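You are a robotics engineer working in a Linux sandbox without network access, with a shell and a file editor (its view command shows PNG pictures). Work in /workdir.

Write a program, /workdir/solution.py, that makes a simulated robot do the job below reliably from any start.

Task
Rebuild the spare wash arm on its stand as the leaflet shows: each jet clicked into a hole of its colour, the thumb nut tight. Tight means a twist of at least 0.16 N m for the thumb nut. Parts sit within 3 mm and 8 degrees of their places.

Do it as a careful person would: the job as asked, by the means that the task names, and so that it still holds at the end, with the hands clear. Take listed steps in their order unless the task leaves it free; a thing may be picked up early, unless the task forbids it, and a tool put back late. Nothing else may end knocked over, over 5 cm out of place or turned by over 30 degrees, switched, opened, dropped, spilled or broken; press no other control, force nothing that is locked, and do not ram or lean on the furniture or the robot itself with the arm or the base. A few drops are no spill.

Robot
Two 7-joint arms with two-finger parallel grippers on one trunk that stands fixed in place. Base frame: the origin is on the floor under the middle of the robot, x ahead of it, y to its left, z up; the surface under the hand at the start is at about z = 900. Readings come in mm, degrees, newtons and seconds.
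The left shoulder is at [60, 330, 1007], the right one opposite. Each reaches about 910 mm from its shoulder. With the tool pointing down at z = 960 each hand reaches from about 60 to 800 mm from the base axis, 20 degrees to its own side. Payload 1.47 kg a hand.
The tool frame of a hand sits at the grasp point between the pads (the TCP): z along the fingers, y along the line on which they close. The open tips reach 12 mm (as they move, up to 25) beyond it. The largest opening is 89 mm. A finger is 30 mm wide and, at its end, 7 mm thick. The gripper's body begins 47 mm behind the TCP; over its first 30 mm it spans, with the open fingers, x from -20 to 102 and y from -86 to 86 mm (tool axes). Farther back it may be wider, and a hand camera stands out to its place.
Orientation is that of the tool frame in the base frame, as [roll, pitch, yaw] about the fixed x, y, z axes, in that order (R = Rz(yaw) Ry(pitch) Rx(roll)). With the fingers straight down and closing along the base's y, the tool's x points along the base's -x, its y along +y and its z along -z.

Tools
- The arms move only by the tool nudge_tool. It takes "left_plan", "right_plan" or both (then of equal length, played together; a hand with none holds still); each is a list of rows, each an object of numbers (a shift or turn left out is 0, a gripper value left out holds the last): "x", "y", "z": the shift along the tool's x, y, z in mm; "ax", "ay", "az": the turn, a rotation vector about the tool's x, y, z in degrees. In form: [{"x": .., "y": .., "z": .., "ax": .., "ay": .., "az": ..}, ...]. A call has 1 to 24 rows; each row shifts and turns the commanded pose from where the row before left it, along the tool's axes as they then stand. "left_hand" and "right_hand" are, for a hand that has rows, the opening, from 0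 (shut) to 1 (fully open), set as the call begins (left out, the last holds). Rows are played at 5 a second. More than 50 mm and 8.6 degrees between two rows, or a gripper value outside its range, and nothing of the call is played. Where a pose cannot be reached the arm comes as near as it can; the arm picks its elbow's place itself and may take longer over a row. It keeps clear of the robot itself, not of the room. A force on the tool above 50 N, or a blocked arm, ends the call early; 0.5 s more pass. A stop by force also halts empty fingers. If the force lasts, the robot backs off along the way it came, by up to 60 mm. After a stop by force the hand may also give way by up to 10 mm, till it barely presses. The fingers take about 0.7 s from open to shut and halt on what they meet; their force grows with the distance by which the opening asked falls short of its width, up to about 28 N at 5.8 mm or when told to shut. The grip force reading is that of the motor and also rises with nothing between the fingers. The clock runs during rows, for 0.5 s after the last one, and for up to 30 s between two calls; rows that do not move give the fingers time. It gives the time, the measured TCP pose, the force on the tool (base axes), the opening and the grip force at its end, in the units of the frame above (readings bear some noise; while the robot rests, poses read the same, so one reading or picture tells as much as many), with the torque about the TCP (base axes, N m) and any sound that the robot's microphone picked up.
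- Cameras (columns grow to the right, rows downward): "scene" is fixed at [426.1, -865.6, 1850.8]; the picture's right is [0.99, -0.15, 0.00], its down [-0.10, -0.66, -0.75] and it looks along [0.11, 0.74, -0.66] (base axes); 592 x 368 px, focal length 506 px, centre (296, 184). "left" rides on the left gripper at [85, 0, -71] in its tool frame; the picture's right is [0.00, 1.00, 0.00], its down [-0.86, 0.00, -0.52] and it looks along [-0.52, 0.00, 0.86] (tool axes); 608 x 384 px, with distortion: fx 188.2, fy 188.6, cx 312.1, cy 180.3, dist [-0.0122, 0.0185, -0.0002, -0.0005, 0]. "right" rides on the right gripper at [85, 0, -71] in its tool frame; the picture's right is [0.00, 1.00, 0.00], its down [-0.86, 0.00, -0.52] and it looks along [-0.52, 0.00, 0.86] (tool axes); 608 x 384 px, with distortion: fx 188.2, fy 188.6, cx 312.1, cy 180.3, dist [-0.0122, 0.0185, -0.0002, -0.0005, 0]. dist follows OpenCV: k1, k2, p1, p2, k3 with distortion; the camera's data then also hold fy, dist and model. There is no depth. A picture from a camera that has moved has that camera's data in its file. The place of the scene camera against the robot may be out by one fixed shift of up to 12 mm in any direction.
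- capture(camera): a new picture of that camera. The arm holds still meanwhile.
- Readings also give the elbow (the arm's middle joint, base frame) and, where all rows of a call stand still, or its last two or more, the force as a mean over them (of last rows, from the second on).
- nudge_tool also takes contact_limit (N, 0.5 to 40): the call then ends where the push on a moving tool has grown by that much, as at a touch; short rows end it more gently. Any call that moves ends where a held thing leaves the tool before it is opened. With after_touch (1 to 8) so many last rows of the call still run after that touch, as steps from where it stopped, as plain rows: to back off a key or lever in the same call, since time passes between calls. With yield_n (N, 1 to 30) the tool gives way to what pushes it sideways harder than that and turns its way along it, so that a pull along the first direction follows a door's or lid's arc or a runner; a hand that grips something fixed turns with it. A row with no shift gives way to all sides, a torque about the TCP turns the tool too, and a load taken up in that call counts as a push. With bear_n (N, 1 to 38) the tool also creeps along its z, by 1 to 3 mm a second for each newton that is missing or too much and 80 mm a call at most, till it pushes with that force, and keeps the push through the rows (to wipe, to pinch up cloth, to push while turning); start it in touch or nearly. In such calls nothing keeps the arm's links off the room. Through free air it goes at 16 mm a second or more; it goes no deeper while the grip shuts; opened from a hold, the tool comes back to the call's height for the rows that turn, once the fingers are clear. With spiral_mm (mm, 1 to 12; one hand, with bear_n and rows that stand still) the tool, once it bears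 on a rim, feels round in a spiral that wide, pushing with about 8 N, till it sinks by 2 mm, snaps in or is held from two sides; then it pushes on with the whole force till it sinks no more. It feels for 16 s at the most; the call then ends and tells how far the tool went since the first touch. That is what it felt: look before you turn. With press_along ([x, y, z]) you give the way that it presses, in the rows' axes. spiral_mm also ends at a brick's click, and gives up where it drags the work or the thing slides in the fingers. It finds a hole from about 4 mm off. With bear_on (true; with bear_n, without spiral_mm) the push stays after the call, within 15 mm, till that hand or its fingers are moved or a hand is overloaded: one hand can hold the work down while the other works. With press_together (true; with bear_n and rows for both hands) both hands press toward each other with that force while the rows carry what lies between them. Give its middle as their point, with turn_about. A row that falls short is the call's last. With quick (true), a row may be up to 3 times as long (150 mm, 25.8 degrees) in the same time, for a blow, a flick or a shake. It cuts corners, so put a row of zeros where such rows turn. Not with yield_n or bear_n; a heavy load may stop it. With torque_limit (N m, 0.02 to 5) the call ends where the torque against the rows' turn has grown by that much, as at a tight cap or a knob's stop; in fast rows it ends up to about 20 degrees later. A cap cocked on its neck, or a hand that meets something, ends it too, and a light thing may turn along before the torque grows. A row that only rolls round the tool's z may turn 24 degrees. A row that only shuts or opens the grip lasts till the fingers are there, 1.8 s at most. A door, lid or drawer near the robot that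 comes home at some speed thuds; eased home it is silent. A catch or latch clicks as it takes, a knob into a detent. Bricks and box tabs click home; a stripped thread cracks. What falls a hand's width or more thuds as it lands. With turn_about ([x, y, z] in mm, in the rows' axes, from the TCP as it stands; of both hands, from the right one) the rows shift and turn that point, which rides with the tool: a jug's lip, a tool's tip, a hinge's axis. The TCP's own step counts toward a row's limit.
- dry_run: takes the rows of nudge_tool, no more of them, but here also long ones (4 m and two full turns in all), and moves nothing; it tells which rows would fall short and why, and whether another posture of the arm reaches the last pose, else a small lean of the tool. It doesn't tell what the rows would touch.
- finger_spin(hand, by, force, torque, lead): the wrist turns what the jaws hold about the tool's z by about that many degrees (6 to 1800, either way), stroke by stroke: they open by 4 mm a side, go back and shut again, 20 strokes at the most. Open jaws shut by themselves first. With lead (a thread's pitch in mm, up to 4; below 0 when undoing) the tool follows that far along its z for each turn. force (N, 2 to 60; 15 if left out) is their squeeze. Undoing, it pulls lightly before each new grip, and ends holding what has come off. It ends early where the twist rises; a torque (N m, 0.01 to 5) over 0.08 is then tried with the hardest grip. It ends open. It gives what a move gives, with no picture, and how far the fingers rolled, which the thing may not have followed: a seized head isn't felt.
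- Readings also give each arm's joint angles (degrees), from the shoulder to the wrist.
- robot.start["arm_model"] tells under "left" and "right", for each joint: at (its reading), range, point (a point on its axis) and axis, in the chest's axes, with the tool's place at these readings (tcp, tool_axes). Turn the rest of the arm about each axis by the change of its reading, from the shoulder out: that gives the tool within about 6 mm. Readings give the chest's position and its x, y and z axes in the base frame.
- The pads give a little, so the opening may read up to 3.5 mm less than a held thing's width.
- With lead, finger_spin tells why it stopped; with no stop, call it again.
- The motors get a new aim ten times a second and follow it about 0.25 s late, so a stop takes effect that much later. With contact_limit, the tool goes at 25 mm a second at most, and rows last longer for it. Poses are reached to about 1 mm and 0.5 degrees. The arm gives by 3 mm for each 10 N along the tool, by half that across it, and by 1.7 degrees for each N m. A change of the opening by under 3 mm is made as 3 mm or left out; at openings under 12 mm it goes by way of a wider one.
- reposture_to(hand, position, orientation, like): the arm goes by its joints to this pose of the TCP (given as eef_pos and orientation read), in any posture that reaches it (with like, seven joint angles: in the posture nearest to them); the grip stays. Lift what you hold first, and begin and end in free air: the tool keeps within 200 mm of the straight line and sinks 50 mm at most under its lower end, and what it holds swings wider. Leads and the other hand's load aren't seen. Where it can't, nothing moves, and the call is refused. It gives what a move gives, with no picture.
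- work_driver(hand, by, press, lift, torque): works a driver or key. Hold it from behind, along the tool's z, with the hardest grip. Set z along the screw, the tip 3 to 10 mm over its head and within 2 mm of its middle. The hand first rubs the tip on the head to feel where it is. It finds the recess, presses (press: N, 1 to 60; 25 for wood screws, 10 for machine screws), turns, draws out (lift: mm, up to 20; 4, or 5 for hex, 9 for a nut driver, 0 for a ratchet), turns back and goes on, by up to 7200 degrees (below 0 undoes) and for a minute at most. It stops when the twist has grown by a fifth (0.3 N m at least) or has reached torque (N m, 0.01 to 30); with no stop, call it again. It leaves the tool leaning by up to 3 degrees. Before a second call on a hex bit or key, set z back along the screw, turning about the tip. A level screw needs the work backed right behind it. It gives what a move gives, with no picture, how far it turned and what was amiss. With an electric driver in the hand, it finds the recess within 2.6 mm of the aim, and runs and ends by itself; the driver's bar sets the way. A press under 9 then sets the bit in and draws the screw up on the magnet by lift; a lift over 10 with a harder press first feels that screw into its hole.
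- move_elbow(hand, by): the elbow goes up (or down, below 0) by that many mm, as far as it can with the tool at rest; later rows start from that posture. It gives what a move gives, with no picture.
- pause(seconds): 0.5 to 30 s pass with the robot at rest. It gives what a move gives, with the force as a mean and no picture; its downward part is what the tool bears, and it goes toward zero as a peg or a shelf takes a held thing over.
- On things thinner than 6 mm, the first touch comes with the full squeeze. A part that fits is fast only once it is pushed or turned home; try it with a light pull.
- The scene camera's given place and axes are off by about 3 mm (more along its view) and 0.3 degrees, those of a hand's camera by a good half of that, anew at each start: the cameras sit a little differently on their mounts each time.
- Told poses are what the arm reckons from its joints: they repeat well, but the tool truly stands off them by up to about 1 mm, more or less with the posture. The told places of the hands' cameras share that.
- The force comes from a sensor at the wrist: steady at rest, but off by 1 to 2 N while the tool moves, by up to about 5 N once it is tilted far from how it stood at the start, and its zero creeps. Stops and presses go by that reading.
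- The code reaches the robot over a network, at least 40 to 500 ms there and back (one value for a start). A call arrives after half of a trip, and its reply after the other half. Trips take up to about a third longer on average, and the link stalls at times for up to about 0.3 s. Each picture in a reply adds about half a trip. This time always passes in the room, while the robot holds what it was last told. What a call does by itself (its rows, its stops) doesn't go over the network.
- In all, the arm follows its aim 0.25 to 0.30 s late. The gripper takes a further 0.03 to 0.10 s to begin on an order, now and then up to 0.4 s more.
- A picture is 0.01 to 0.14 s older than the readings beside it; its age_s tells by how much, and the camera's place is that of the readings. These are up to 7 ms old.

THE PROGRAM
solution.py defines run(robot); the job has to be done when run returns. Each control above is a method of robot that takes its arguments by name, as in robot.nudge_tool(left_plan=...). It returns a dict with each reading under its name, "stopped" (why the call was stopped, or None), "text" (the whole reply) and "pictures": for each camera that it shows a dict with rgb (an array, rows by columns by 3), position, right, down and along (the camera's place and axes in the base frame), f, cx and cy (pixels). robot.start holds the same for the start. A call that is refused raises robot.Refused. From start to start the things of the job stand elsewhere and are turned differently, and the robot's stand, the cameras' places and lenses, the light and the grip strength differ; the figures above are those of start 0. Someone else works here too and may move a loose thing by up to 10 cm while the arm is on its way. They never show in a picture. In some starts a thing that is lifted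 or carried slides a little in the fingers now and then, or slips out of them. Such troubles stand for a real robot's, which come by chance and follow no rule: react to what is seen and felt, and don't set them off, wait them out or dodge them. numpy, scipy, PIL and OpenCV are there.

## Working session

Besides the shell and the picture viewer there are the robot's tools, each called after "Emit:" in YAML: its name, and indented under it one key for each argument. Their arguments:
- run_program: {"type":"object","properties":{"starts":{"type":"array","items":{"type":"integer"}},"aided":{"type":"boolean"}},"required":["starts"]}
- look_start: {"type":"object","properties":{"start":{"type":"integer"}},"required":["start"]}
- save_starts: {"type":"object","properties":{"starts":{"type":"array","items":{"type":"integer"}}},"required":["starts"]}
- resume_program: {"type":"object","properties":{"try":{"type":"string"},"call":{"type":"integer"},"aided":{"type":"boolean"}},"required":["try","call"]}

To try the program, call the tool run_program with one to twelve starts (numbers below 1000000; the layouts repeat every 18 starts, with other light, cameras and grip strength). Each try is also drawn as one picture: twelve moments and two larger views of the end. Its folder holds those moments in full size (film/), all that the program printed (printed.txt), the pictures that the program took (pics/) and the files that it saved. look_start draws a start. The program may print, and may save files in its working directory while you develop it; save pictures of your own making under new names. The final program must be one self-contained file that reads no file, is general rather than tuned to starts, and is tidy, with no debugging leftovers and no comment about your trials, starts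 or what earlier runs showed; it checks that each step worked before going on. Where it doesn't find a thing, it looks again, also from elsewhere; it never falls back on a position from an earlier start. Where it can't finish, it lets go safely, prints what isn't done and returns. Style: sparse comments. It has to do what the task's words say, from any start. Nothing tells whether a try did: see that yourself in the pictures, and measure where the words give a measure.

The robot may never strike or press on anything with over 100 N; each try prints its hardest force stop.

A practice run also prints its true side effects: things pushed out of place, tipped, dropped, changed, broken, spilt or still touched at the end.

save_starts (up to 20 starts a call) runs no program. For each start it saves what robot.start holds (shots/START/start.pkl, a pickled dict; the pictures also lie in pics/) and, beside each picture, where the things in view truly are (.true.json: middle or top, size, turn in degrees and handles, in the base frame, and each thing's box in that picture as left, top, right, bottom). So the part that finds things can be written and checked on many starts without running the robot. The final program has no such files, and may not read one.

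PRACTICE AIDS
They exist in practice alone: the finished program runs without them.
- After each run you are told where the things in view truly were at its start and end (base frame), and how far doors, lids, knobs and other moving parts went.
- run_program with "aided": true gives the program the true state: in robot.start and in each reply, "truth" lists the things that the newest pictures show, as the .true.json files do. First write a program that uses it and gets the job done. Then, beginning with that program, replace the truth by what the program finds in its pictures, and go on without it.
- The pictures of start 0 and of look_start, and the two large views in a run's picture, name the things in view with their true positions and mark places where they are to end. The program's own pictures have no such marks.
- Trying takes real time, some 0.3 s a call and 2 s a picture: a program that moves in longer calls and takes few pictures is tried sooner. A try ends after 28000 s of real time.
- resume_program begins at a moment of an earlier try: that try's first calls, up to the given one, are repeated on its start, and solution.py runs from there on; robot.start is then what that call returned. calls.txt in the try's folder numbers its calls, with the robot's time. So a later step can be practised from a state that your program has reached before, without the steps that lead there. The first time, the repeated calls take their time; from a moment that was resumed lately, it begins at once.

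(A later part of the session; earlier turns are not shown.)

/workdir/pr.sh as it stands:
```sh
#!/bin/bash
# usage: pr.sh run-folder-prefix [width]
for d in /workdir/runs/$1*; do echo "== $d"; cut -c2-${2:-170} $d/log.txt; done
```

Emit:
run_program:
  starts: [0,1,2,4,5,7]
  aided: true

```text
start 0: the program ran to its end; ended at 952 s after 680 calls; force stops 0; side effects: none; picture: runs/016_start0/film.png
truly, at the start (base frame, mm): spindle stand middle [640.0, 106.0, 959.0], turned -87.0 degrees; bearing ring middle [589.0, 250.0, 906.0], turned 27.0 degrees; spare wash arm middle [495.0, 82.0, 913.0], turned -87.0 degrees; hub bush middle [675.0, 350.0, 920.0], turned -90.0 degrees; rinse rose middle [675.0, 428.0, 911.0], turned -90.0 degrees; thumb nut middle [585.0, 430.0, 913.0], turned -90.0 degrees; spray jet middle [607.0, -246.0, 920.0], turned -91.0 degrees; spray jet middle [585.0, -89.0, 909.0], turned -143.0 degrees; spray jet middle [593.0, -124.0, 909.0], turned 97.0 degrees; spray jet middle [652.0, -247.0, 920.0], turned -91.0 degrees; spray jet middle [699.0, -192.0, 920.0], turned -91.0 degrees; spray jet middle [562.0, -245.0, 920.0], turned -91.0 degrees; spray jet middle [697.0, -248.0, 920.0], turned -91.0 degrees; spray jet middle [642.0, -136.0, 909.0], turned -28.0 degrees; jet tray middle [631.0, -218.0, 910.0], turned -91.0 degrees
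truly, at the end (base frame, mm): spindle stand middle [641.0, 106.0, 959.0], turned -87.0 degrees; bearing ring middle [641.0, 106.0, 946.0], turned 18.0 degrees; spare wash arm middle [641.0, 106.0, 965.0], turned 109.0 degrees; hub bush middle [641.0, 107.0, 974.0], turned -115.0 degrees; rinse rose middle [641.0, 106.0, 997.0], turned -157.0 degrees; thumb nut middle [641.0, 107.0, 1014.0], turned -119.0 degrees; spray jet middle [623.0, 158.0, 975.0], turned -85.0 degrees; spray jet middle [672.0, 17.0, 975.0], turned 147.0 degrees; spray jet middle [685.0, -21.0, 975.0], turned 142.0 degrees; spray jet middle [584.0, 272.0, 975.0], turned -87.0 degrees; spray jet middle [610.0, 196.0, 975.0], turned -86.0 degrees; spray jet middle [659.0, 54.0, 975.0], turned -73.0 degrees; spray jet middle [597.0, 234.0, 975.0], turned -72.0 degrees; spray jet middle [698.0, -59.0, 975.0], turned -48.0 degrees; hub parts tray middle [630.0, 390.0, 911.0], turned -90.0 degrees
#680 t952 END

start 1: the program ran to its end; ended at 1053 s after 658 calls; force stops 0; side effects: none; picture: runs/016_start1/film.png
truly, at the start (base frame, mm): spindle stand middle [589.0, 97.0, 959.0], turned -85.0 degrees; bearing ring middle [561.0, 301.0, 906.0], turned -168.0 degrees; spare wash arm middle [449.0, 135.0, 913.0], turned -97.0 degrees; hub bush middle [621.0, 406.0, 920.0], turned -91.0 degrees; rinse rose middle [622.0, 484.0, 911.0], turned -91.0 degrees; thumb nut middle [532.0, 487.0, 913.0], turned -91.0 degrees; spray jet middle [562.0, -199.0, 920.0], turned -87.0 degrees; spray jet middle [604.0, -141.0, 920.0], turned -87.0 degrees; spray jet middle [563.0, -35.0, 909.0], turned -165.0 degrees; spray jet middle [607.0, -197.0, 920.0], turned -87.0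 degrees; spray jet middle [649.0, -138.0, 920.0], turned -87.0 degrees; spray jet middle [517.0, -202.0, 920.0], turned -87.0 degrees; spray jet middle [652.0, -194.0, 920.0], turned -87.0 degrees; spray jet middle [486.0, -91.0, 912.0], turned 32.0 degrees; jet tray middle [583.0, -170.0, 910.0], turned -87.0 degrees; hub parts tray middle [577.0, 447.0, 911.0], turned -91.0 degrees
truly, at the end (base frame, mm): spindle stand middle [590.0, 97.0, 959.0], turned -85.0 degrees; spare wash arm middle [590.0, 97.0, 965.0], turned 119.0 degrees; hub bush middle [590.0, 98.0, 974.0], turned -125.0 degrees; rinse rose middle [590.0, 97.0, 997.0], turned -57.0 degrees; thumb nut middle [590.0, 98.0, 1014.0], turned 125.0 degrees; spray jet middle [617.0, 49.0, 975.0], turned -73.0 degrees; spray jet middle [564.0, 146.0, 975.0], turned -70.0 degrees; spray jet middle [656.0, -20.0, 975.0], turned -117.0 degrees; spray jet middle [676.0, -55.0, 975.0], turned -71.0 degrees; spray jet middle [544.0, 180.0, 975.0], turned -72.0 degrees; spray jet middle [637.0, 14.0, 975.0], turned -76.0 degrees; spray jet middle [525.0, 215.0, 975.0], turned -77.0 degrees; spray jet middle [505.0, 250.0, 975.0], turned -16.0 degrees; hub parts tray middle [577.0, 447.0, 911.0], turned -91.0 degrees
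#658 t1053 END

start 2: the program ran to its end; ended at 334 s after 185 calls; force stops 0; side effects: none; picture: runs/016_start2/film.png
truly, at the start (base frame, mm): spindle stand middle [605.0, -42.0, 959.0], turned -97.0 degrees; bearing ring middle [582.0, 91.0, 906.0], turned 179.0 degrees; spare wash arm middle [482.0, 35.0, 913.0], turned -89.0 degrees; hub bush middle [675.0, 200.0, 920.0], turned -90.0 degrees; rinse rose middle [675.0, 278.0, 911.0], turned -90.0 degrees; thumb nut middle [585.0, 280.0, 913.0], turned -90.0 degrees; spray jet middle [608.0, -398.0, 920.0], turned -90.0 degrees; spray jet middle [510.0, -326.0, 909.0], turned 55.0 degrees; spray jet middle [567.0, -253.0, 909.0], turned 73.0 degrees; spray jet middle [653.0, -398.0, 920.0], turned -90.0 degrees; spray jet middle [698.0, -342.0, 920.0], turned -90.0 degrees; spray jet middle [563.0, -398.0, 920.0], turned -90.0 degrees; spray jet middle [698.0, -398.0, 920.0], turned -90.0 degrees; spray jet middle [655.0, -227.0, 909.0], turned 166.0 degrees; hub parts tray middle [630.0, 240.0, 911.0], turned -90.0 degrees
truly, at the end (base frame, mm): spindle stand middle [605.0, -42.0, 959.0], turned -97.0 degrees; spare wash arm middle [605.0, -40.0, 965.0], turned -110.0 degrees; hub bush middle [596.0, 195.0, 919.0], turned -44.0 degrees; rinse rose middle [636.0, 252.0, 911.0], turned -130.0 degrees; thumb nut middle [583.0, 285.0, 913.0], turned -88.0 degrees; spray jet middle [608.0, -398.0, 920.0], turned -90.0 degrees; spray jet middle [510.0, -326.0, 909.0], turned 55.0 degrees; spray jet middle [567.0, -253.0, 909.0], turned 73.0 degrees; spray jet middle [653.0, -398.0, 920.0], turned -90.0 degrees; spray jet middle [698.0, -342.0, 920.0], turned -90.0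 degrees; spray jet middle [563.0, -398.0, 920.0], turned -90.0 degrees; spray jet middle [698.0, -398.0, 920.0], turned -90.0 degrees; spray jet middle [655.0, -227.0, 909.0], turned 166.0 degrees; jet tray middle [630.0, -370.0, 910.0], turned -90.0 degrees; sixth-size steel pan middle [570.0, 760.0, 920.0], turned 90.0 degrees; hub parts tray middle [630.0, 240.0, 911.0], turned -90.0 degrees
truly, parts that move: label drawer slides from 0 (shut) to 240 (open) mm: 0 at the start, 0 to 0 on the way, 0 at the end
Stopped, as the thumb nut cannot be reached. Not done: thumb nut, red jet, yellow jet, blue jet, blue jet, blue jet, blue jet, yellow jet, red jet.
#185 t333 END

start 4: the program ran to its end; ended at 1239 s after 717 calls; force stops 0; side effects: none; picture: runs/016_start4/film.png
truly, at the start (base frame, mm): spindle stand middle [587.0, -13.0, 959.0], turned -87.0 degrees; bearing ring middle [535.0, 180.0, 906.0], turned -108.0 degrees; spare wash arm middle [425.0, 51.0, 913.0], turned -90.0 degrees; hub bush middle [626.0, 315.0, 920.0], turned -82.0 degrees; rinse rose middle [616.0, 392.0, 911.0], turned -82.0 degrees; thumb nut middle [527.0, 382.0, 913.0], turned -82.0 degrees; spray jet middle [581.0, -296.0, 921.0], turned -88.0 degrees; spray jet middle [642.0, -173.0, 909.0], turned 30.0 degrees; spray jet middle [486.0, -229.0, 912.0], turned -165.0 degrees; spray jet middle [626.0, -295.0, 921.0], turned -88.0 degrees; spray jet middle [669.0, -237.0, 921.0], turned -88.0 degrees; spray jet middle [536.0, -297.0, 921.0], turned -88.0 degrees; spray jet middle [671.0, -293.0, 921.0], turned -88.0 degrees; spray jet middle [531.0, -161.0, 909.0], turned -144.0 degrees; jet tray middle [602.0, -267.0, 910.0], turned -88.0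 degrees; hub parts tray middle [576.0, 348.0, 911.0], turned -82.0 degrees
truly, at the end (base frame, mm): spindle stand middle [587.0, -13.0, 959.0], turned -87.0 degrees; spare wash arm middle [587.0, -12.0, 965.0], turned -73.0 degrees; hub bush middle [588.0, -12.0, 974.0], turned -126.0 degrees; rinse rose middle [588.0, -12.0, 997.0], turned -91.0 degrees; thumb nut middle [587.0, -12.0, 1014.0], turned -114.0 degrees; spray jet middle [571.0, 41.0, 975.0], turned -69.0 degrees; spray jet middle [615.0, -102.0, 975.0], turned 59.0 degrees; spray jet middle [627.0, -141.0, 975.0], turned 131.0 degrees; spray jet middle [536.0, 156.0, 975.0], turned -72.0 degrees; spray jet middle [559.0, 79.0, 975.0], turned -86.0 degrees; spray jet middle [603.0, -64.0, 975.0], turned -72.0 degrees; spray jet middle [548.0, 117.0, 975.0], turned -70.0 degrees; spray jet middle [639.0, -179.0, 975.0], turned -134.0 degrees; hub parts tray middle [576.0, 348.0, 911.0], turned -82.0 degrees; jet tray middle [602.0, -267.0, 910.0], turned -88.0 degrees
#717 t1238 END

start 5: the program ran to its end; ended at 1177 s after 648 calls; force stops 0; side effects: none; picture: runs/016_start5/film.png
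truly, at the start (base frame, mm): spindle stand middle [592.0, 32.0, 959.0], turned -100.0 degrees; bearing ring middle [541.0, 180.0, 906.0], turned -31.0 degrees; spare wash arm middle [425.0, 26.0, 913.0], turned -97.0 degrees; hub bush middle [648.0, 295.0, 920.0], turned -90.0 degrees; rinse rose middle [648.0, 373.0, 911.0], turned -90.0 degrees; thumb nut middle [558.0, 376.0, 913.0], turned -90.0 degrees; spray jet middle [543.0, -298.0, 921.0], turned -89.0 degrees; spray jet middle [494.0, -212.0, 915.0], turned -103.0 degrees; spray jet middle [587.0, -210.0, 915.0], turned 94.0 degrees; spray jet middle [588.0, -297.0, 921.0], turned -89.0 degrees; spray jet middle [632.0, -240.0, 921.0], turned -89.0 degrees; spray jet middle [498.0, -299.0, 921.0], turned -89.0 degrees; spray jet middle [633.0, -296.0, 921.0], turned -89.0 degrees; spray jet middle [603.0, -161.0, 909.0], turned 62.0 degrees; jet tray middle [565.0, -269.0, 910.0], turned -89.0 degrees; hub parts tray middle [603.0, 335.0, 911.0], turned -90.0 degrees
truly, at the end (base frame, mm): spindle stand middle [592.0, 32.0, 959.0], turned -100.0 degrees; spare wash arm middle [592.0, 33.0, 965.0], turned 120.0 degrees; rinse rose middle [592.0, 33.0, 997.0], turned -153.0 degrees; thumb nut middle [592.0, 33.0, 1014.0], turned -119.0 degrees; spray jet middle [640.0, -49.0, 976.0], turned -58.0 degrees; spray jet middle [494.0, -212.0, 915.0], turned -99.0 degrees; spray jet middle [587.0, -210.0, 915.0], turned 94.0 degrees; spray jet middle [588.0, -297.0, 921.0], turned -89.0 degrees; spray jet middle [564.0, 81.0, 976.0], turned -74.0 degrees; spray jet middle [633.0, -296.0, 921.0], turned -89.0 degrees; spray jet middle [603.0, -161.0, 909.0], turned 62.0 degrees; jet tray middle [565.0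, -269.0, 910.0], turned -89.0 degrees; hub parts tray middle [603.0, 335.0, 911.0], turned -90.0 degrees
Stopped, as a blue jet does not go in. Not done: red jet, yellow jet, blue jet, blue jet, blue jet, blue jet, yellow jet, red jet.
#648 t1176 END

start 7: the program ran to its end; ended at 1390 s after 885 calls; force stops 0; side effects: none; picture: runs/016_start7/film.png
truly, at the start (base frame, mm): spindle stand middle [585.0, 36.0, 959.0], turned -94.0 degrees; bearing ring middle [561.0, 161.0, 906.0], turned -97.0 degrees; spare wash arm middle [452.0, 33.0, 913.0], turned -90.0 degrees; hub bush middle [607.0, 304.0, 920.0], turned -95.0 degrees; rinse rose middle [615.0, 382.0, 911.0], turned -95.0 degrees; thumb nut middle [525.0, 392.0, 913.0], turned -95.0 degrees; spray jet middle [557.0, -296.0, 920.0], turned -96.0 degrees; spray jet middle [579.0, -205.0, 917.0], turned -73.0 degrees; spray jet middle [596.0, -181.0, 909.0], turned -104.0 degrees; spray jet middle [602.0, -300.0, 920.0], turned -96.0 degrees; spray jet middle [652.0, -249.0, 920.0], turned -96.0 degrees; spray jet middle [512.0, -291.0, 920.0], turned -96.0 degrees; spray jet middle [646.0, -305.0, 920.0], turned -96.0 degrees; spray jet middle [471.0, -242.0, 912.0], turned 147.0 degrees; hub parts tray middle [566.0, 348.0, 911.0], turned -95.0 degrees
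truly, at the end (base frame, mm): spindle stand middle [585.0, 36.0, 959.0], turned -94.0 degrees; bearing ring middle [586.0, 37.0, 946.0], turned -106.0 degrees; spare wash arm middle [586.0, 38.0, 965.0], turned 74.0 degrees; hub bush middle [586.0, 37.0, 974.0], turned -175.0 degrees; rinse rose middle [586.0, 37.0, 997.0], turned 152.0 degrees; thumb nut middle [585.0, 37.0, 1014.0], turned -129.0 degrees; spray jet middle [571.0, -15.0, 975.0], turned -116.0 degrees; spray jet middle [611.0, 129.0, 975.0], turned 123.0 degrees; spray jet middle [549.0, -92.0, 975.0], turned 146.0 degrees; spray jet middle [633.0, 207.0, 976.0], turned -68.0 degrees; spray jet middle [600.0, 91.0, 975.0], turned -120.0 degrees; spray jet middle [560.0, -54.0, 975.0], turned -112.0 degrees; spray jet middle [622.0, 168.0, 975.0], turned -98.0 degrees; spray jet middle [539.0, -131.0, 976.0], turned 113.0 degrees; hub parts tray middle [566.0, 348.0, 911.0], turned -95.0 degrees; jet tray middle [582.0, -269.0, 910.0], turned -96.0 degrees
truly, parts that move: label drawer slides from 0 (shut) to 240 (open) mm: 0 at the start, 0 to 0 on the way, 0 at the end
Stopped, as a red jet does not go in. Not done: red jet, red jet.
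#885 t1390 END
```

```bash
cd /workdir; ./pr.sh 016_start2 200
```

```text
== /workdir/runs/016_start2
29 t60 fix right 899.8 [ 0.5 -3.1 -3.4 -0.2 -0. -0.1]
42 t89 fix left 900.2 [-0.4 0.7 1.9 -0.1 -0.1 0.2]
42 t89 jets [bL bR bR bR yL yR rL rR]
42 t89    err hub bush [0.9 1.2]
42 t89    err thumb nut [0.1 1.4]
42 t89    err rinse rose [0.7 1.5]
42 t89    err bearing ring [-0.  0.8]
45 t102    err stand [0.1 2.2]
45 t102 plan bearing ring -24.53 10 -34.15
49 t107    err bearing ring [0.7 0.3]
58 t120 in hand bearing ring [ 0.1 -0.3 0. ]
58 t120    err bearing ring [1.2 1.1] dz 0.8 tilt 0
61 t126 lowered bearing ring 102.0 [ 2.4 -1.6 -1.9]
62 t140    > nudge_tool stopped in row 3 (left hand): it sank and bears again, or is held from two sides; the commanded pose is now the measured []
62 t140 spiral 43.49 [ 0.6 -0.3 43.5]
63 t142 lowered bearing ring 49.8 [ 1.1 -0.7 -0.4]
65 t145 plan wash arm -89.36 30 -110.0
68 t149    err spare wash [0.9 1.3]
82 t168 in hand wash arm [-0.3 -0.4 0. ]
82 t168    err spare wash [0.6 0.6] dz 2.11 tilt 0
86 t176 lowered wash arm 52.31 [ 0.6 -0.1 -2.6]
88 t180 plan hub bush -11.82 10 -34.15
92 t186    err hub bush [0.5 0.8]
127 t240    err stand [-12.8 271.4]
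130 t245 in hand hub bush [ 0.3 -0.9 0. ]
130 t245    err hub bush [0.4 0.6] dz 0.09 tilt 1
137 t255 lowered hub bush 61.5 [ 0.1 -0.4 -0.1]
159 t291 bear [25.9] [75.2] [53.6] [[-0.4 -2. ]]
160 t292    > nudge_tool stopped in row 6 (left hand): the held thing left the tool; the commanded pose is now the measured one []
160 t292 bush top -55.16
161 t294 plan rinse rose 40.31 10 -10.71
165 t300    err rinse rose [0.4 1.2]
173 t312 in hand rinse rose [ 0.3 -0.4 0. ]
173 t312    err rinse rose [0.2 0.8] dz 0.41 tilt 1
180 t322 lowered rinse rose 84.2 [ 0.1 -0.4 -0.5]
182 t325 unwind left [ 593.1 229.2 1061.6] [19.3 4.1 -9. 99.4 0.9 66.4 -0.4]
184 t330 unwound [ -2.1 -30.7 13.8 123.8  8.6 71.1 -5.8]
185 t333 END
```

View /workdir/runs/016_start2/film.png

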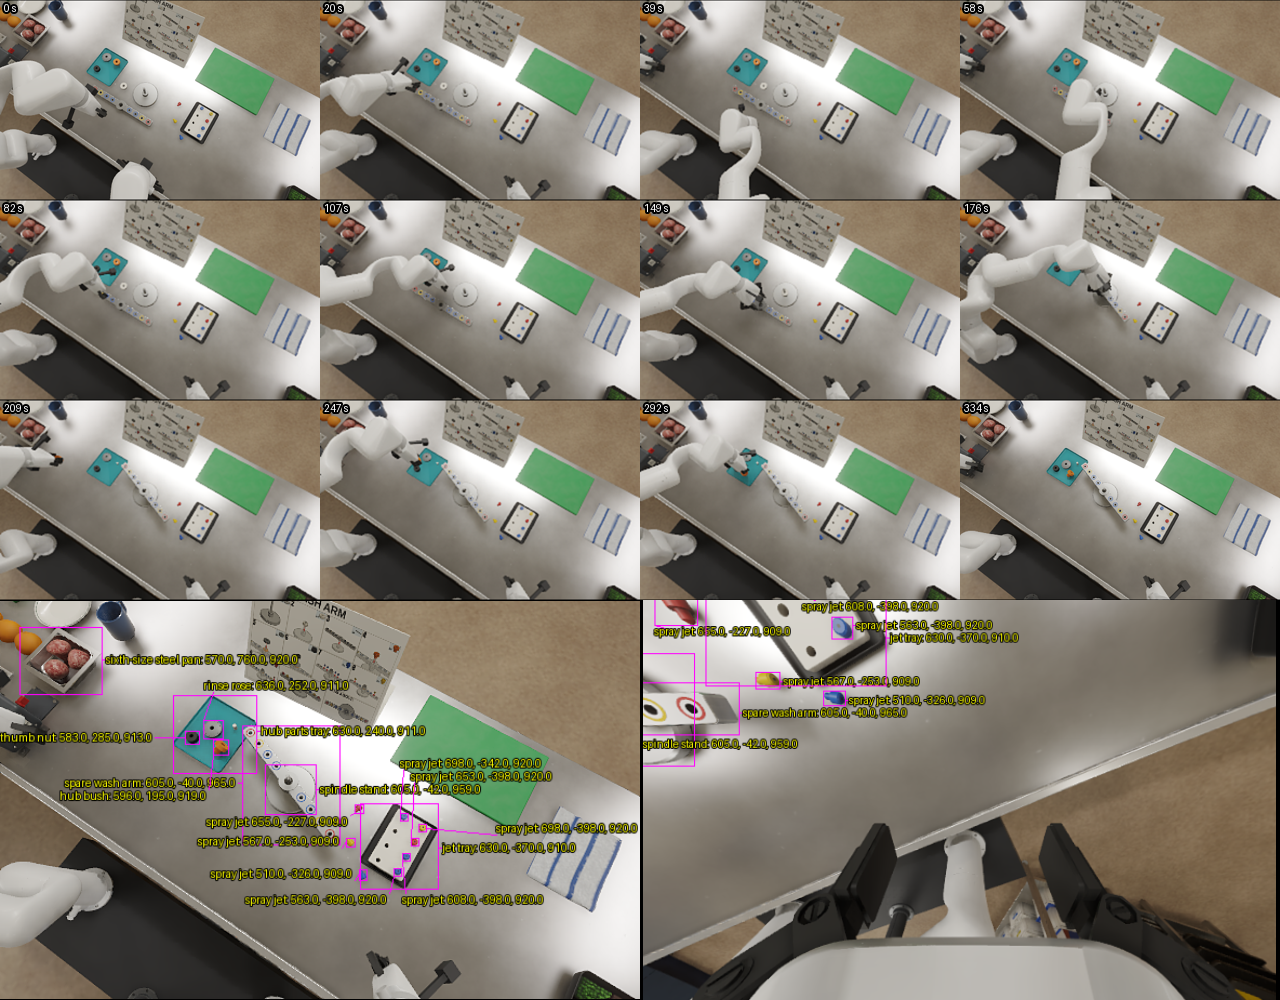

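```bash
cd /workdir; ls runs/016_start2/*.pk*; cat src/b_vis.py; cat pm.py dev/pv.py
```

```text
runs/016_start2/p007.pkl
runs/016_start2/p010.pkl
runs/016_start2/p014.pkl
runs/016_start2/p017.pkl
runs/016_start2/p023.pkl
runs/016_start2/p026.pkl
runs/016_start2/p029.pkl
runs/016_start2/p036.pkl
runs/016_start2/p039.pkl
runs/016_start2/p042.pkl
runs/016_start2/p045.pkl
runs/016_start2/p049.pkl
runs/016_start2/p058.pkl
runs/016_start2/p068.pkl
runs/016_start2/p082.pkl
runs/016_start2/p092.pkl
runs/016_start2/p100.pkl
runs/016_start2/p103.pkl
runs/016_start2/p106.pkl
runs/016_start2/p109.pkl
runs/016_start2/p112.pkl
runs/016_start2/p115.pkl
runs/016_start2/p118.pkl
runs/016_start2/p121.pkl
runs/016_start2/p124.pkl
runs/016_start2/p127.pkl
runs/016_start2/p130.pkl
runs/016_start2/p165.pkl
runs/016_start2/p173.pkl
runs/016_start2/state161.pk
runs/016_start2/state182.pk
runs/016_start2/state45.pk
runs/016_start2/state65.pk
runs/016_start2/state88.pk

class View:
    """A hand camera's picture; fix is that camera's live mount correction."""

    def __init__(self, picture, tcp, axes, opening, fix):
        u, _, vt = np.linalg.svd(np.array([picture['right'], picture['down'], picture['along']], float).T)
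        self.told = np.array(picture['position'], float), u @ vt
        self.fix, self.tcp, self.axes = fix, tcp, axes
        self.focal = np.array([picture['f'], picture.get('fy', picture['f'])], float)
        self.centre = np.array([picture['cx'], picture['cy']], float)
        self.dist = np.array(picture.get('dist', np.zeros(5)), float)
        rgb = np.asarray(picture['rgb'], np.float32)
        self.free = self.free_of_gripper(rgb.shape[:2], opening)
        self.rgb = self.balanced(rgb)
        self.tints = {}

    def free_of_gripper(self, shape, opening):
        mask = np.ones(shape, np.uint8)
        tip, steps = reach(opening), outline(opening)
        solids = [[(x, y, z) for x in (-22, 24) for y in (-70, 70) for z in (-42, -52)]]
        for side, pair in product((-1, 1), zip(steps, steps[1:])):
            solids.append([(x, side * y, tip - back) for back, half in pair
                           for x in (-15, 15) for y in (opening / 2, half)])
        for solid in solids:
            corners = self.project(self.tcp + np.array(solid) @ self.axes.T)
            cv2.fillConvexPoly(mask, cv2.convexHull(corners.astype(np.int32)), 0)
        return cv2.erode(mask, np.ones((9, 9), np.uint8)).astype(np.float32)

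    def balanced(self, rgb):
        pixels = rgb[::3, ::3][self.free[::3, ::3] > 0]
        high, low = pixels.max(1), pixels.min(1)
        grey = pixels[(high < 245) & (high > 60) & (low > .6 * high)]
        if len(grey) < 200:
            return rgb
        gain = 1 / np.median(grey / grey.mean(1, keepdims=True), axis=0)
        return np.minimum(rgb * gain, 255 * gain.min()).astype(np.float32)

    def pose(self, fix=None):
        fix = self.fix if fix is None else fix
        position, axes = self.told
        return position + axes @ fix[:3], axes @ turn(fix[3:])

    @property
    def eye(self):
        return self.pose()[0]

    def project(self, points, fix=None):
        position, axes = self.pose(fix)
        q = (np.asarray(points, float) - position) @ axes
        depth = np.maximum(q[..., 2], 1e-2)
        x, y = np.clip(q[..., 0] / depth, -4, 4), np.clip(q[..., 1] / depth, -4, 4)
        k1, k2, p1, p2, k3 = self.dist
        r = x * x + y * y
        g = 1 + r * (k1 + r * (k2 + r * k3))
        return np.stack([x * g + 2 * p1 * x * y + p2 * (r + 2 * x * x),
                         y * g + 2 * p2 * x * y + p1 * (r + 2 * y * y)], -1) * self.focal + self.centre

    def rays(self, pixels):
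        matrix = np.array([[self.focal[0], 0, self.centre[0]], [0, self.focal[1], self.centre[1]], [0, 0, 1]])
        flat = cv2.undistortPoints(np.array(pixels, float).reshape(-1, 1, 2), matrix, self.dist)[:, 0]
        rays = np.c_[flat, np.ones(len(flat))] @ self.pose()[1].T
        return rays / np.linalg.norm(rays, axis=1, keepdims=True)

    def ground(self, pixels, z):
        rays = self.rays(pixels)
        return self.eye + rays * (z - self.eye[2]) / np.minimum(rays[:, 2:], -1e-3)

    def grain(self, point):
        """Size of a pixel at that point."""
        return norm(point - self.eye) / self.focal[0]

    def sample(self, image, points):
        """Values at a 2-d array of points."""
        uv = self.project(points).astype(np.float32)
        return cv2.remap(image, uv[..., 0], uv[..., 1], cv2.INTER_LINEAR)

    def sees(self, point, radius):
        return self.sample(self.free, (point + radius * circle(12))[None]).mean()

    def tint(self, colour):
        if colour not in self.tints:
            r, g, b = cv2.split(self.rgb)
            self.tints[colour] = np.maximum(0, {
                'blue': lambda: b - np.maximum(r, g),
                'yellow': lambda: np.minimum(r, g) - b - .8 * abs(r - g),
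                'red': lambda: r - g - 1.2 * abs(g - b),
                'orange': lambda: np.minimum(r - g, g - b),
                'teal': lambda: (np.minimum(g, b) - r - abs(b - g)) / (g + 20),
                'light': lambda: np.minimum(np.minimum(r, g), b)}[colour]())
        return self.tints[colour]

    def cover(self, colour):
        """How much of each pixel is covered by a thing of that colour."""
        if (colour, 'cover') not in self.tints:
            bright = self.rgb.max(2) + 30
            tint = self.tint(colour) * np.sqrt(200 / bright)
            level = cv2.dilate(cv2.GaussianBlur(tint, (0, 0), .7), np.ones((5, 5), np.uint8))
            strong = np.clip((self.tint(colour) / bright - .06) / .08, 0, 1)
            self.tints[colour, 'cover'] = strong * np.clip(2.3 * tint / np.maximum(level, 45) - .45, 0, 1)
        return self.tints[colour, 'cover']


def circle(count):
    angles = np.arange(count) * 2 * np.pi / count
    return np.stack([np.cos(angles), np.sin(angles), 0 * angles], 1)


class Sheet:
    """A level grid of cells on which pictures are compared with shapes."""

    def __init__(self, centre, half, cell):
        self.cell = cell
        counts = np.ceil(np.broadcast_to(half, 2) / cell).astype(int)
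        self.x, self.y = np.meshgrid(*[c + cell * np.arange(-n, n + 1) for c, n in zip(centre, counts)],
                                     indexing='ij')

    def points(self, z):
        return np.stack([self.x, self.y, np.full(self.x.shape, z)], -1)

    def distance(self, point):
        return np.hypot(self.x - point[0], self.y - point[1])

    def kernel(self, half):
        k = Sheet((0, 0), half, self.cell)
        return k.x, k.y, np.hypot(k.x, k.y)

    def mean(self, image, inner, outer):
        r = self.kernel(outer + self.cell)[2]
        band = np.clip(np.minimum(r - inner, outer - r) / self.cell + .5, 0, 1)
        return cv2.filter2D(image, -1, band / band.sum())

    def rim(self, view, z, radius, sharp=0., hidden=True):
        """How well edges at height z follow a circle round each cell."""
        points = self.points(z)
        image = view.sample(view.rgb, points)
        grain = max(self.cell, view.grain(points[len(points) // 2, points.shape[1] // 2]) * .7)
        image = cv2.GaussianBlur(image, (0, 0), .5 * grain / self.cell)
        gx, gy = (cv2.Sobel(image, -1, *d) * grain / self.cell / 8 for d in ((0, 1), (1, 0)))
        power = (gx * gx + gy * gy).mean(2) + 3
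        weight = (power / 100) ** sharp / power
        if hidden:
            weight *= view.sample(view.free, points) > .99
        x, y, r = self.kernel(radius + 2 * grain)
        band = np.exp(-((r - radius) / (.7 * grain)) ** 2)
        band /= band.sum() * np.maximum(r, 1e-6) ** 2
        return (cv2.filter2D((gx * gx - gy * gy).mean(2) * weight, -1, band * (x * x - y * y))
                + cv2.filter2D((gx * gy).mean(2) * weight, -1, band * 4 * x * y))

    def peak(self, score):
        i, j = np.unravel_index(np.argmax(score), score.shape)
        point = np.array([self.x[i, j], self.y[i, j]])
        for k, line in enumerate((score[max(i - 1, 0):i + 2, j], score[i, max(j - 1, 0):j + 2])):
            if len(line) == 3 and line[0] + line[2] < 2 * line[1]:
                point[k] += self.cell * (line[0] - line[2]) / (2 * (line[0] + line[2] - 2 * line[1]))
        return point, float(score[i, j])


def workspace(cell):
    return Sheet((540, 90), (310, 540), cell)


def colour_ring(view, point, colour, play):
    """Centre of the coloured ring round a hole near the point, or None."""
    grain = view.grain(point)
    if grain > 2.2 or view.sees(point, 13) < .95:
        return None
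    sheet = Sheet(point, play + 16, .4)
    image = view.sample(view.tint(colour), sheet.points(point[2]))
    ring = np.exp(-((sheet.kernel(15)[2] - 10.8) / np.hypot(1.3, grain)) ** 2).astype(np.float32)
    match = np.pad(cv2.matchTemplate(image, ring, cv2.TM_CCOEFF_NORMED), len(ring) // 2)
    centre, score = sheet.peak(match)
    if score > .6 and image.max() > 12 and apart(centre, point) < play:
        return at(centre, point[2])


def find_bar(views, z):
    """Centre and direction of the wash arm from its pattern of coloured rings."""
    sheet = workspace(1.5)
    maps = {}
    for colour in COLOURS:
        best = 0
        for view in views:
            image = np.sqrt(view.sample(view.tint(colour) * view.free, sheet.points(z)))
            around = np.maximum(sheet.mean(image, -9, 6), sheet.mean(image, 15, 19))
            best = np.maximum(best, np.clip(sheet.mean(image, 9, 12.5) - around, 0, 3))
        maps[colour] = cv2.blur(cv2.dilate(best, np.ones((3, 3), np.uint8)), (3, 3))
    found = []
    for angle in np.arange(-180, 0, 1.5):
        total = 0
        for offset, colour in HOLES.items():
            dx, dy = heading(angle)[:2] * offset / sheet.cell
            total = total + cv2.warpAffine(maps[colour], np.array([[1, 0, -dy], [0, 1, -dx]]), sheet.x.shape[::-1])
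        found.append((*sheet.peak(total), angle))
    centre, score, angle = max(found, key=lambda f: f[1])
    return (at(centre, z), angle) if score > 10 else None


def bar_marks(views, centre, direction, play, offsets=HOLES):
    marks = []
    for view, offset in product(views, offsets):
        point = colour_ring(view, centre + offset * direction, HOLES[offset], play)
        if point is not None:
            marks.append((view, offset, view.project(point)))
    return marks


def mark_errors(marks, centre, direction, fix=None):
    return np.concatenate([view.project(centre + offset * direction, fix) - pixel for view, offset, pixel in marks])


def refine_bar(views, centre, angle, play=9):
    marks = bar_marks(views, centre, heading(angle), play)
    if len({offset for _, offset, _ in marks}) < 4:
        return None
    fit = least_squares(lambda p: mark_errors(marks, at(p, centre[2]), heading(p[2])), [*centre[:2], angle],
                        loss='cauchy', f_scale=1.)
    return (at(fit.x, centre[2]), fit.x[2]) if np.median(abs(fit.fun)) < 3 else None


def calibrate(views, centre, angle):
    """Mount correction that makes all views of the arm's rings agree, or None."""
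    marks = bar_marks(views, centre, heading(angle), 12)
    if len(marks) < 12 or len({view for view, _, _ in marks}) < 3:
        return None
    prior = np.array([.1, .1, .1, .8, .8, .8])

    def errors(p):
        return np.r_[mark_errors(marks, at(p[6:], centre[2]), heading(p[8]), p[:6]), prior * p[:6]]

    fit = least_squares(errors, [*views[0].fix, *centre[:2], angle], loss='soft_l1', f_scale=.4)
    return fit.x[:6] if np.percentile(abs(fit.fun), 75) < .8 else None


def find_stand(views, table, sheet):
    total = sum(np.maximum(sheet.rim(view, table + BASE_TOP, BASE_RADIUS), 0) ** 2 for view in views)
    centre, score = sheet.peak(total)
    return at(centre, table) if score > .1 else None


def centre_stand(view, guess):
    """The base's chamfer is a thin dark circle when seen from straight above."""
    spokes, radii = circle(120), np.arange(BASE_RADIUS - 9, BASE_RADIUS + 9, .2)
    origin = guess + BASE_TOP * UP
    points = origin + spokes[:, None] * radii[:, None]
    profile = cv2.blur(view.sample(view.tint('light'), points), (1, 3))
    width = view.grain(origin) / .2
    dark = cv2.GaussianBlur(profile, (0, 1), 1.6 * width) - cv2.GaussianBlur(profile, (0, 1), .5 * width)
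    good = (dark.max(1) > 1.5) & (view.sample(view.free, points).min(1) > .99)
    if good.sum() < 50:
        return None
    edge = points[good, dark.argmax(1)[good], :2]
    fit = least_squares(lambda p: np.linalg.norm(edge - p[:2], axis=1) - p[2], [*guess[:2], BASE_RADIUS], loss='soft_l1')
    fit = least_squares(lambda p: np.linalg.norm(edge - p[:2], axis=1) - p[2], fit.x, loss='cauchy', f_scale=.4)
    if (abs(fit.fun) < .8).sum() >= 45 and abs(fit.x[2] - BASE_RADIUS) < 2.5:
        return at(fit.x, guess[2])

import sys,cv2,numpy as np,pickle
# usage: pm.py out scale cols crop|- pkl...
out,sc,cols,crop=sys.argv[1],float(sys.argv[2]),int(sys.argv[3]),sys.argv[4]
I=[]
for f in sys.argv[5:]:
    a=pickle.load(open(f,'rb'))['pic']['rgb'][...,::-1] if f.endswith('pkl') else cv2.imread(f)
    if crop!='-':
        x0,y0,x1,y1=map(int,crop.split(',')); a=a[y0:y1,x0:x1]
    a=cv2.resize(np.ascontiguousarray(a),None,fx=sc,fy=sc,interpolation=cv2.INTER_CUBIC)
    cv2.putText(a,'/'.join(f.split('/')[-2:])[4:-4],(4,14),0,.45,(0,255,0),1)
    I.append(a)
h=max(a.shape[0] for a in I);w=max(a.shape[1] for a in I)
W=np.zeros((h*((len(I)+cols-1)//cols),w*cols,3),np.uint8)
for i,a in enumerate(I): W[h*(i//cols):h*(i//cols)+a.shape[0],w*(i%cols):w*(i%cols)+a.shape[1]]=a
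cv2.imwrite(out,W)
exec(open('/workdir/dev/mock.py').read())
def load(f):
    d=pickle.load(open(f,'rb')); r=d['read']; s=d['side']
    v=View(d['pic'],np.array(r[s+'_eef_pos'],float),Rotation.from_euler('xyz',r[s+'_orientation'],degrees=True).as_matrix(),r[s+'_opening'],d['fix']); v.read=r
    return v
def tjet(v,p):
    return min([t for t in v.read['truth'] if 'spray' in t['name']],key=lambda t:norm(np.array(t['centre'])-p))
def tile(I,cols,out='/workdir/v/a.png'):
    I=[np.dstack([a]*3) if a.ndim==2 else a for a in I]
    while len(I)%cols: I.append(0*I[0])
    cv2.imwrite(out,np.clip(np.vstack([np.hstack(I[i:i+cols]) for i in range(0,len(I),cols)]),0,255).astype(np.uint8)[...,::-1])
```

```bash
cd /workdir; cat src/c_vis.py
```

```text
class Box:
    """A level rectangle."""

    def __init__(self, centre, angle, half):
        self.centre, self.angle, self.half = np.array(centre[:2], float), angle, np.array(half, float)
        self.axes = np.array([heading(angle)[:2], heading(angle + 90)[:2]])

    def outside(self, points):
        """Signed level distance from its edge."""
        d = abs((points[..., :2] - self.centre) @ self.axes.T) - self.half
        return np.linalg.norm(np.maximum(d, 0), axis=-1) + np.minimum(d.max(-1), 0)

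    def point(self, local, z):
        flat = self.centre + np.asarray(local, float) @ self.axes
        return np.concatenate([flat, np.full(flat.shape[:-1] + (1,), z)], -1)


def part_colour(view, sheet, part, z):
    """How well the colour round each cell suits the part's top, from 0 to 1."""
    image = view.sample(view.rgb, sheet.points(z))
    mean = sheet.mean(image, part.bore + 3, part.radius - 3)
    r, g, b = cv2.split(mean)
    high = mean.max(2) + 1
    if part is BUSH:
        return np.clip(np.minimum(r - g, g - b) / high / .08 - .3, 0, 1)
    shade = high / np.median(view.tint('light')[view.free > 0])
    grey = np.clip((.4 - (high - mean.min(2)) / (high + 30)) / .15, 0, 1)
    if part is NUT:
        return grey * np.clip((.8 - shade) / .15, 0, 1)
    return grey * np.clip((shade - (.7 if part is RING else .4)) / .15, 0, 1)


def part_match(view, sheet, part, top, sharp=0., hidden=True):
    outer = sheet.rim(view, top - (4 if part is ROSE else 0), part.radius, sharp, hidden)
    bore = sheet.rim(view, top, part.bore, sharp, hidden)
    return np.sqrt(np.maximum(outer, 0) * np.maximum(bore, 0))


def find_part(views, part, table, sheet, allowed):
    top = table + 2 + part.height
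    total = sum((part_match(view, sheet, part, top) * part_colour(view, sheet, part, top)) ** 2 for view in views)
    centre, score = sheet.peak(total * allowed)
    return centre if score > .15 else None


def centre_part(view, part, top, play, hidden=True):
    """Centre of the part's top face near that point, or None."""
    sheet = Sheet(top, play + part.radius + 4, .4)
    near = sheet.distance(top) < play
    good = part_match(view, sheet, part, top[2], 0, hidden) * part_colour(view, sheet, part, top[2]) * near
    rough, score = sheet.peak(good)
    if score < .35:
        return None
    sharp = part_match(view, sheet, part, top[2], .3, hidden)
    return at(sheet.peak(sharp * (sheet.distance(rough) < 2.5))[0], top[2])


def held_part(view, part, top):
    """Top of a part in the fingers; its size in the picture tells whether it has slid up or down."""
    level = centre_part(view, part, top, 9, hidden=False)
    if level is None or apart(level, top) < 1.2:
        return level
    ray, found = (level - view.eye) / (level[2] - view.eye[2]), []
    for rise in np.arange(-8., 5):
        point = level + rise * ray
        sheet = Sheet(point, part.radius + 6, .4)
        centre, score = sheet.peak(part_match(view, sheet, part, point[2], .3, False) * (sheet.distance(point) < 2))
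        found.append((score * (1 - .002 * norm(at(centre, point[2]) - top) ** 2), at(centre, point[2])))
    return max(found, key=lambda f: f[0])[1]


def find_parts_tray(views, table):
    """The teal tray, from the view that shows it most nearly from above."""
    sheet, found = workspace(1.5), []
    points = sheet.points(table + TRAY_RIM - 1)
    for view in views:
        teal = view.sample((view.tint('teal') > .15).astype(np.float32), points) > .5
        teal = cv2.morphologyEx(teal.astype(np.uint8), cv2.MORPH_OPEN, np.ones((3, 3), np.uint8))
        shapes = cv2.findContours(teal, cv2.RETR_EXTERNAL, cv2.CHAIN_APPROX_NONE)[0]
        if shapes:
            cells = max(shapes, key=cv2.contourArea)[:, 0]
            centre, size, angle = cv2.minAreaRect(points[cells[:, 1], cells[:, 0], :2].astype(np.float32))
            if 160 < min(size) and max(size) < 210:
                found.append((apart(view.eye, centre), Box(centre, angle + 90 * (size[1] > size[0]), PARTS_TRAY_HALF)))
    return min(found, key=lambda f: f[0])[1] if found else None


def find_jet_tray(views, table):
    """The white block of the jet tray, known by the black groove round it."""
    sheet, top, found = Sheet((560, -170), (320, 400), 3.), table + BLOCK_TOP, []
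    x, y, _ = sheet.kernel(120)
    images = [view.sample(np.log((view.tint('light') + 25) / 120) * view.free, sheet.points(top)) for view in views]
    for angle in range(0, 180, 4):
        d = Box((0, 0), angle, BLOCK_HALF).outside(np.stack([x, y], -1))
        inner, groove = (d > -14) & (d < -2), (d > 2) & (d < 12)
        for view, image in zip(views, images):
            score = cv2.filter2D(image, -1, inner / inner.sum() - groove / groove.sum())
            centre, best = sheet.peak(score * (sheet.distance(view.eye) < 190))
            found.append((best - apart(centre, view.eye) / 500, centre, angle, view))
    score, centre, angle, view = max(found, key=lambda f: f[0])
    if score < .4:
        return None
    run = np.linspace(-.85, .85, 30)
    edge = np.array([(s, t) for t in run for s in (-1, 1)] + [(t, s) for t in run for s in (-1, 1)])
    normal = np.trunc(edge)
    facing = (Box(centre, angle, BLOCK_HALF).point(edge * BLOCK_HALF, top) - view.eye)[:, :2]
    keep = (facing * (normal @ Box(centre, angle, BLOCK_HALF).axes)).sum(1) > -8

    def contrast(p, gap):
        box = Box(p, p[2], BLOCK_HALF)
        points = np.array([box.point(edge * BLOCK_HALF + s * gap * normal, top)[keep] for s in (-1, 1)])
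        inner, outer = view.sample(view.tint('light'), points)
        return -np.mean((inner - outer) * view.sample(view.free, points).min(0))

    pose = np.array([*centre, angle])
    for gap in (5, 1.5):
        simplex = pose + np.vstack([np.zeros(3), np.eye(3) * gap / 2])
        pose = minimize(contrast, pose, (gap,), 'Nelder-Mead', options={'initial_simplex': simplex, 'xatol': .03}).x
    return Box(pose, pose[2], BLOCK_HALF)


class Blob:
    """The pixels round one jet in one view."""
    SLANT = np.radians(np.arange(-90, 91, 15)).astype(np.float32)

    def __init__(self, view, colour, point, radius=25):
        grain = view.grain(point)
        step = max(1, round(1 / grain))
        n = int(radius / grain / step)
        u, v = np.meshgrid(*[np.arange(-n, n + 1)] * 2)
        pixels = np.c_[u.ravel(), v.ravel()][(u * u + v * v).ravel() <= n * n] * step + np.rint(view.project(point))
        pixels = np.clip(pixels, 0, np.array(view.free.shape[::-1]) - 1).astype(int)
        self.where = pixels[:, 1], pixels[:, 0]
        self.view, self.eye, self.rays, self.soft = view, view.eye, view.rays(pixels), 1.6 * grain
        self.cover = view.cover(colour)[self.where]
        others = sum(view.cover(c)[self.where] for c in COLOURS if c != colour)
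        self.weight = 1. * (others < .2)

    def ignore(self, hidden):
        self.weight = self.weight * ~hidden
        return self

    def level(self, z):
        return self.eye + self.rays * (z - self.eye[2]) / np.minimum(self.rays[:, 2:], -1e-3)

    def draw(self, head, axis, bodies, swell=0.):
        """The share of each pixel that a jet in that pose would cover."""
        offset = self.eye - head
        along = self.rays @ axis
        slope = np.sqrt(np.maximum(1 - along ** 2, 1e-8))
        depth = self.rays @ offset
        forward = (offset @ axis - depth * along) / slope
        aside = np.sqrt(np.maximum(offset @ offset - depth ** 2 - forward ** 2, 0))
        sin, cos = np.sin(self.SLANT)[:, None], np.cos(self.SLANT)[:, None]
        lift = sin * slope.astype(np.float32)
        across = np.sqrt(np.maximum(1 - lift * lift, 0))
        place = cos * aside.astype(np.float32) + sin * forward.astype(np.float32)
        gap = np.min([(place - np.max([s * lift + r * across for s, r in body], 0)).max(0) for body in bodies], 0)
        top = offset + HEAD * axis
        nozzle = top - self.rays * (top @ axis / np.maximum(along, .05))[:, None]
        nozzle = (1.8 - np.linalg.norm(nozzle, axis=1)) * np.maximum(along, .05)
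        gap = np.where(along > .3, np.maximum(gap, nozzle), gap)
        return .5 - .5 * np.tanh(2 * gap / self.soft - swell)


def overlap(blobs, head, axis, bodies=JET_BODIES, swell=0.):
    both = either = 1e-6
    for blob in blobs:
        drawn = blob.draw(head, axis, bodies, swell)
        both += blob.weight @ np.minimum(drawn, blob.cover)
        either += blob.weight @ np.maximum(drawn, blob.cover)
    return both / either if either > 20 else 0.


def fit_jet(blobs, pose, start, prior=0., bodies=JET_BODIES):
    """Fit the parameters of pose(p) -> (head, axis) to the outlines; gives overlap, head and axis."""
    start = np.array([*start, 0], float)
    prior = np.r_[np.broadcast_to(prior, len(start) - 1), 1.5]

    def errors(step):
        drawn = [blob.draw(*pose((start + step)[:-1]), bodies, step[-1]) for blob in blobs]
        return np.concatenate([(d - blob.cover) * blob.weight for d, blob in zip(drawn, blobs)] + [prior * step])

    def slopes(step):
        here = errors(step)
        return np.array([(errors(step + .05 * e) - here) / .05 for e in np.eye(len(step))]).T

    step = least_squares(errors, 0 * start, slopes, max_nfev=25, xtol=1e-3, ftol=1e-3).x
    head, axis = pose((start + step)[:-1])
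    return overlap(blobs, head, axis, bodies, step[-1]), head, axis


def upright_jet(blobs, head):
    return fit_jet(blobs, lambda p: (at(p, head[2]), -UP), head[:2], bodies=JET_BODIES[:1])


def free_jet(blobs, head, axis):
    across = np.linalg.svd(axis[None])[2][1:]
    return fit_jet(blobs, lambda p: (p[:3], unit(axis + p[3:] @ across / 8)), [*head, 0, 0], .1)


def loose_jet(blobs, guess, table):
    """Full pose of a jet that lies somewhere near the guess."""
    normal, moment = .01 * np.eye(3), .01 * guess
    for blob in blobs:
        ray = unit((blob.cover * blob.weight + 1e-6) @ blob.rays)
        across = np.eye(3) - np.outer(ray, ray)
        normal, moment = normal + across, moment + across @ blob.eye
    middle = np.linalg.solve(normal, moment)
    axes = [UP, -UP] + [unit(heading(a) + rise * UP) for a in range(0, 360, 24) for rise in (-1, 0, 1)]
    axes.sort(key=lambda axis: -overlap(blobs, middle - 2.5 * axis, axis))
    score, head, axis = max((free_jet(blobs, middle - 2.5 * axis, axis) for axis in axes[:4]), key=lambda f: f[0])
    flat = next(a for a in axes if a[2] == 0)
    lying = fit_jet(blobs, lambda p: (at(p, table + 9), heading(7 * p[2])),
                    [*(middle - 2.5 * flat)[:2], azimuth(flat) / 7])
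    return lying if lying[0] > score - .025 and head[2] < table + 12.5 else (score, head, axis)


def jet_spots(views, colour, z):
    """Places where patches of that colour are about as big as a jet."""
    spots = []
    for view in views:
        mask = (view.cover(colour) * view.free > .5).astype(np.uint8)
        _, _, stats, centres = cv2.connectedComponentsWithStats(mask)
        for area, centre in zip(stats[1:, cv2.CC_STAT_AREA], centres[1:]):
            point = view.ground(centre, z)[0]
            if apart(point, view.eye) < 260 and 130 < area * ((view.eye[2] - z) / view.focal[0]) ** 2 < 900:
                spots.append((apart(point, view.eye), point))
    merged = []
    for _, point in sorted(spots, key=lambda s: s[0]):
        if all(apart(point, other) > 17 for other in merged):
            merged.append(point)
    return merged


def fit_mounted_bar(view, centre, angle, filled, span, hidden=None):
    """Turn and rock of the mounted arm from its rings and jets; gives the match, centre and direction."""
    mask = view.free.copy()
    if hidden is not None:
        cv2.circle(mask, np.rint(view.project(hidden)).astype(int).tolist(), int(17 / view.grain(hidden)), 0, -1)
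    images = {c: cv2.GaussianBlur(view.cover(c) * mask, (0, 0), 1.2) for c in COLOURS}
    spokes = circle(12)
    empty = np.r_[10.8 * spokes, 4 * spokes, 17 * spokes]
    taken = np.r_[6.5 * spokes + 12 * UP, 14 * spokes + 14 * UP, 14 * spokes + 2 * UP]
    weights = np.repeat([1., -.5, -.5], 12) / 12

    def directions(p):
        turned, rock = np.radians(p[:, 0]), np.radians(p[:, 1])
        return np.stack([np.cos(turned) * np.cos(rock), np.sin(turned) * np.cos(rock), np.sin(rock)], 1)

    def match(p):
        total = -.004 * p[:, 1] ** 2 - .01 * (p[:, 2:] ** 2).sum(1)
        middles = centre + np.c_[p[:, 2:], 0 * total]
        for offset, colour in HOLES.items():
            points = (middles + offset * directions(p))[:, None] + (taken if offset in filled else empty)
            total = total + view.sample(images[colour], points) @ weights
        return total

    grid = np.array(list(product(angle + np.arange(-span, span, .5), np.arange(-4., 5), [0], [0])))
    best = grid[match(grid).argmax()]
    for size in (1., .7, .5, .3, .15):
        grid = best + size * np.array(list(product((-.4, 0, .4), (-.8, 0, .8), (-1, 0, 1), (-1, 0, 1))))
        best = grid[match(grid).argmax()]
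    return match(best[None])[0], centre + [*best[2:], 0], directions(best[None])[0]
```

```bash
cd /workdir; python3 pm.py v/a.png 0.66 3 - runs/016_start2/p1{00,03,06,09,12,15,18,21,24}.pkl
```

```text
(no output)
```

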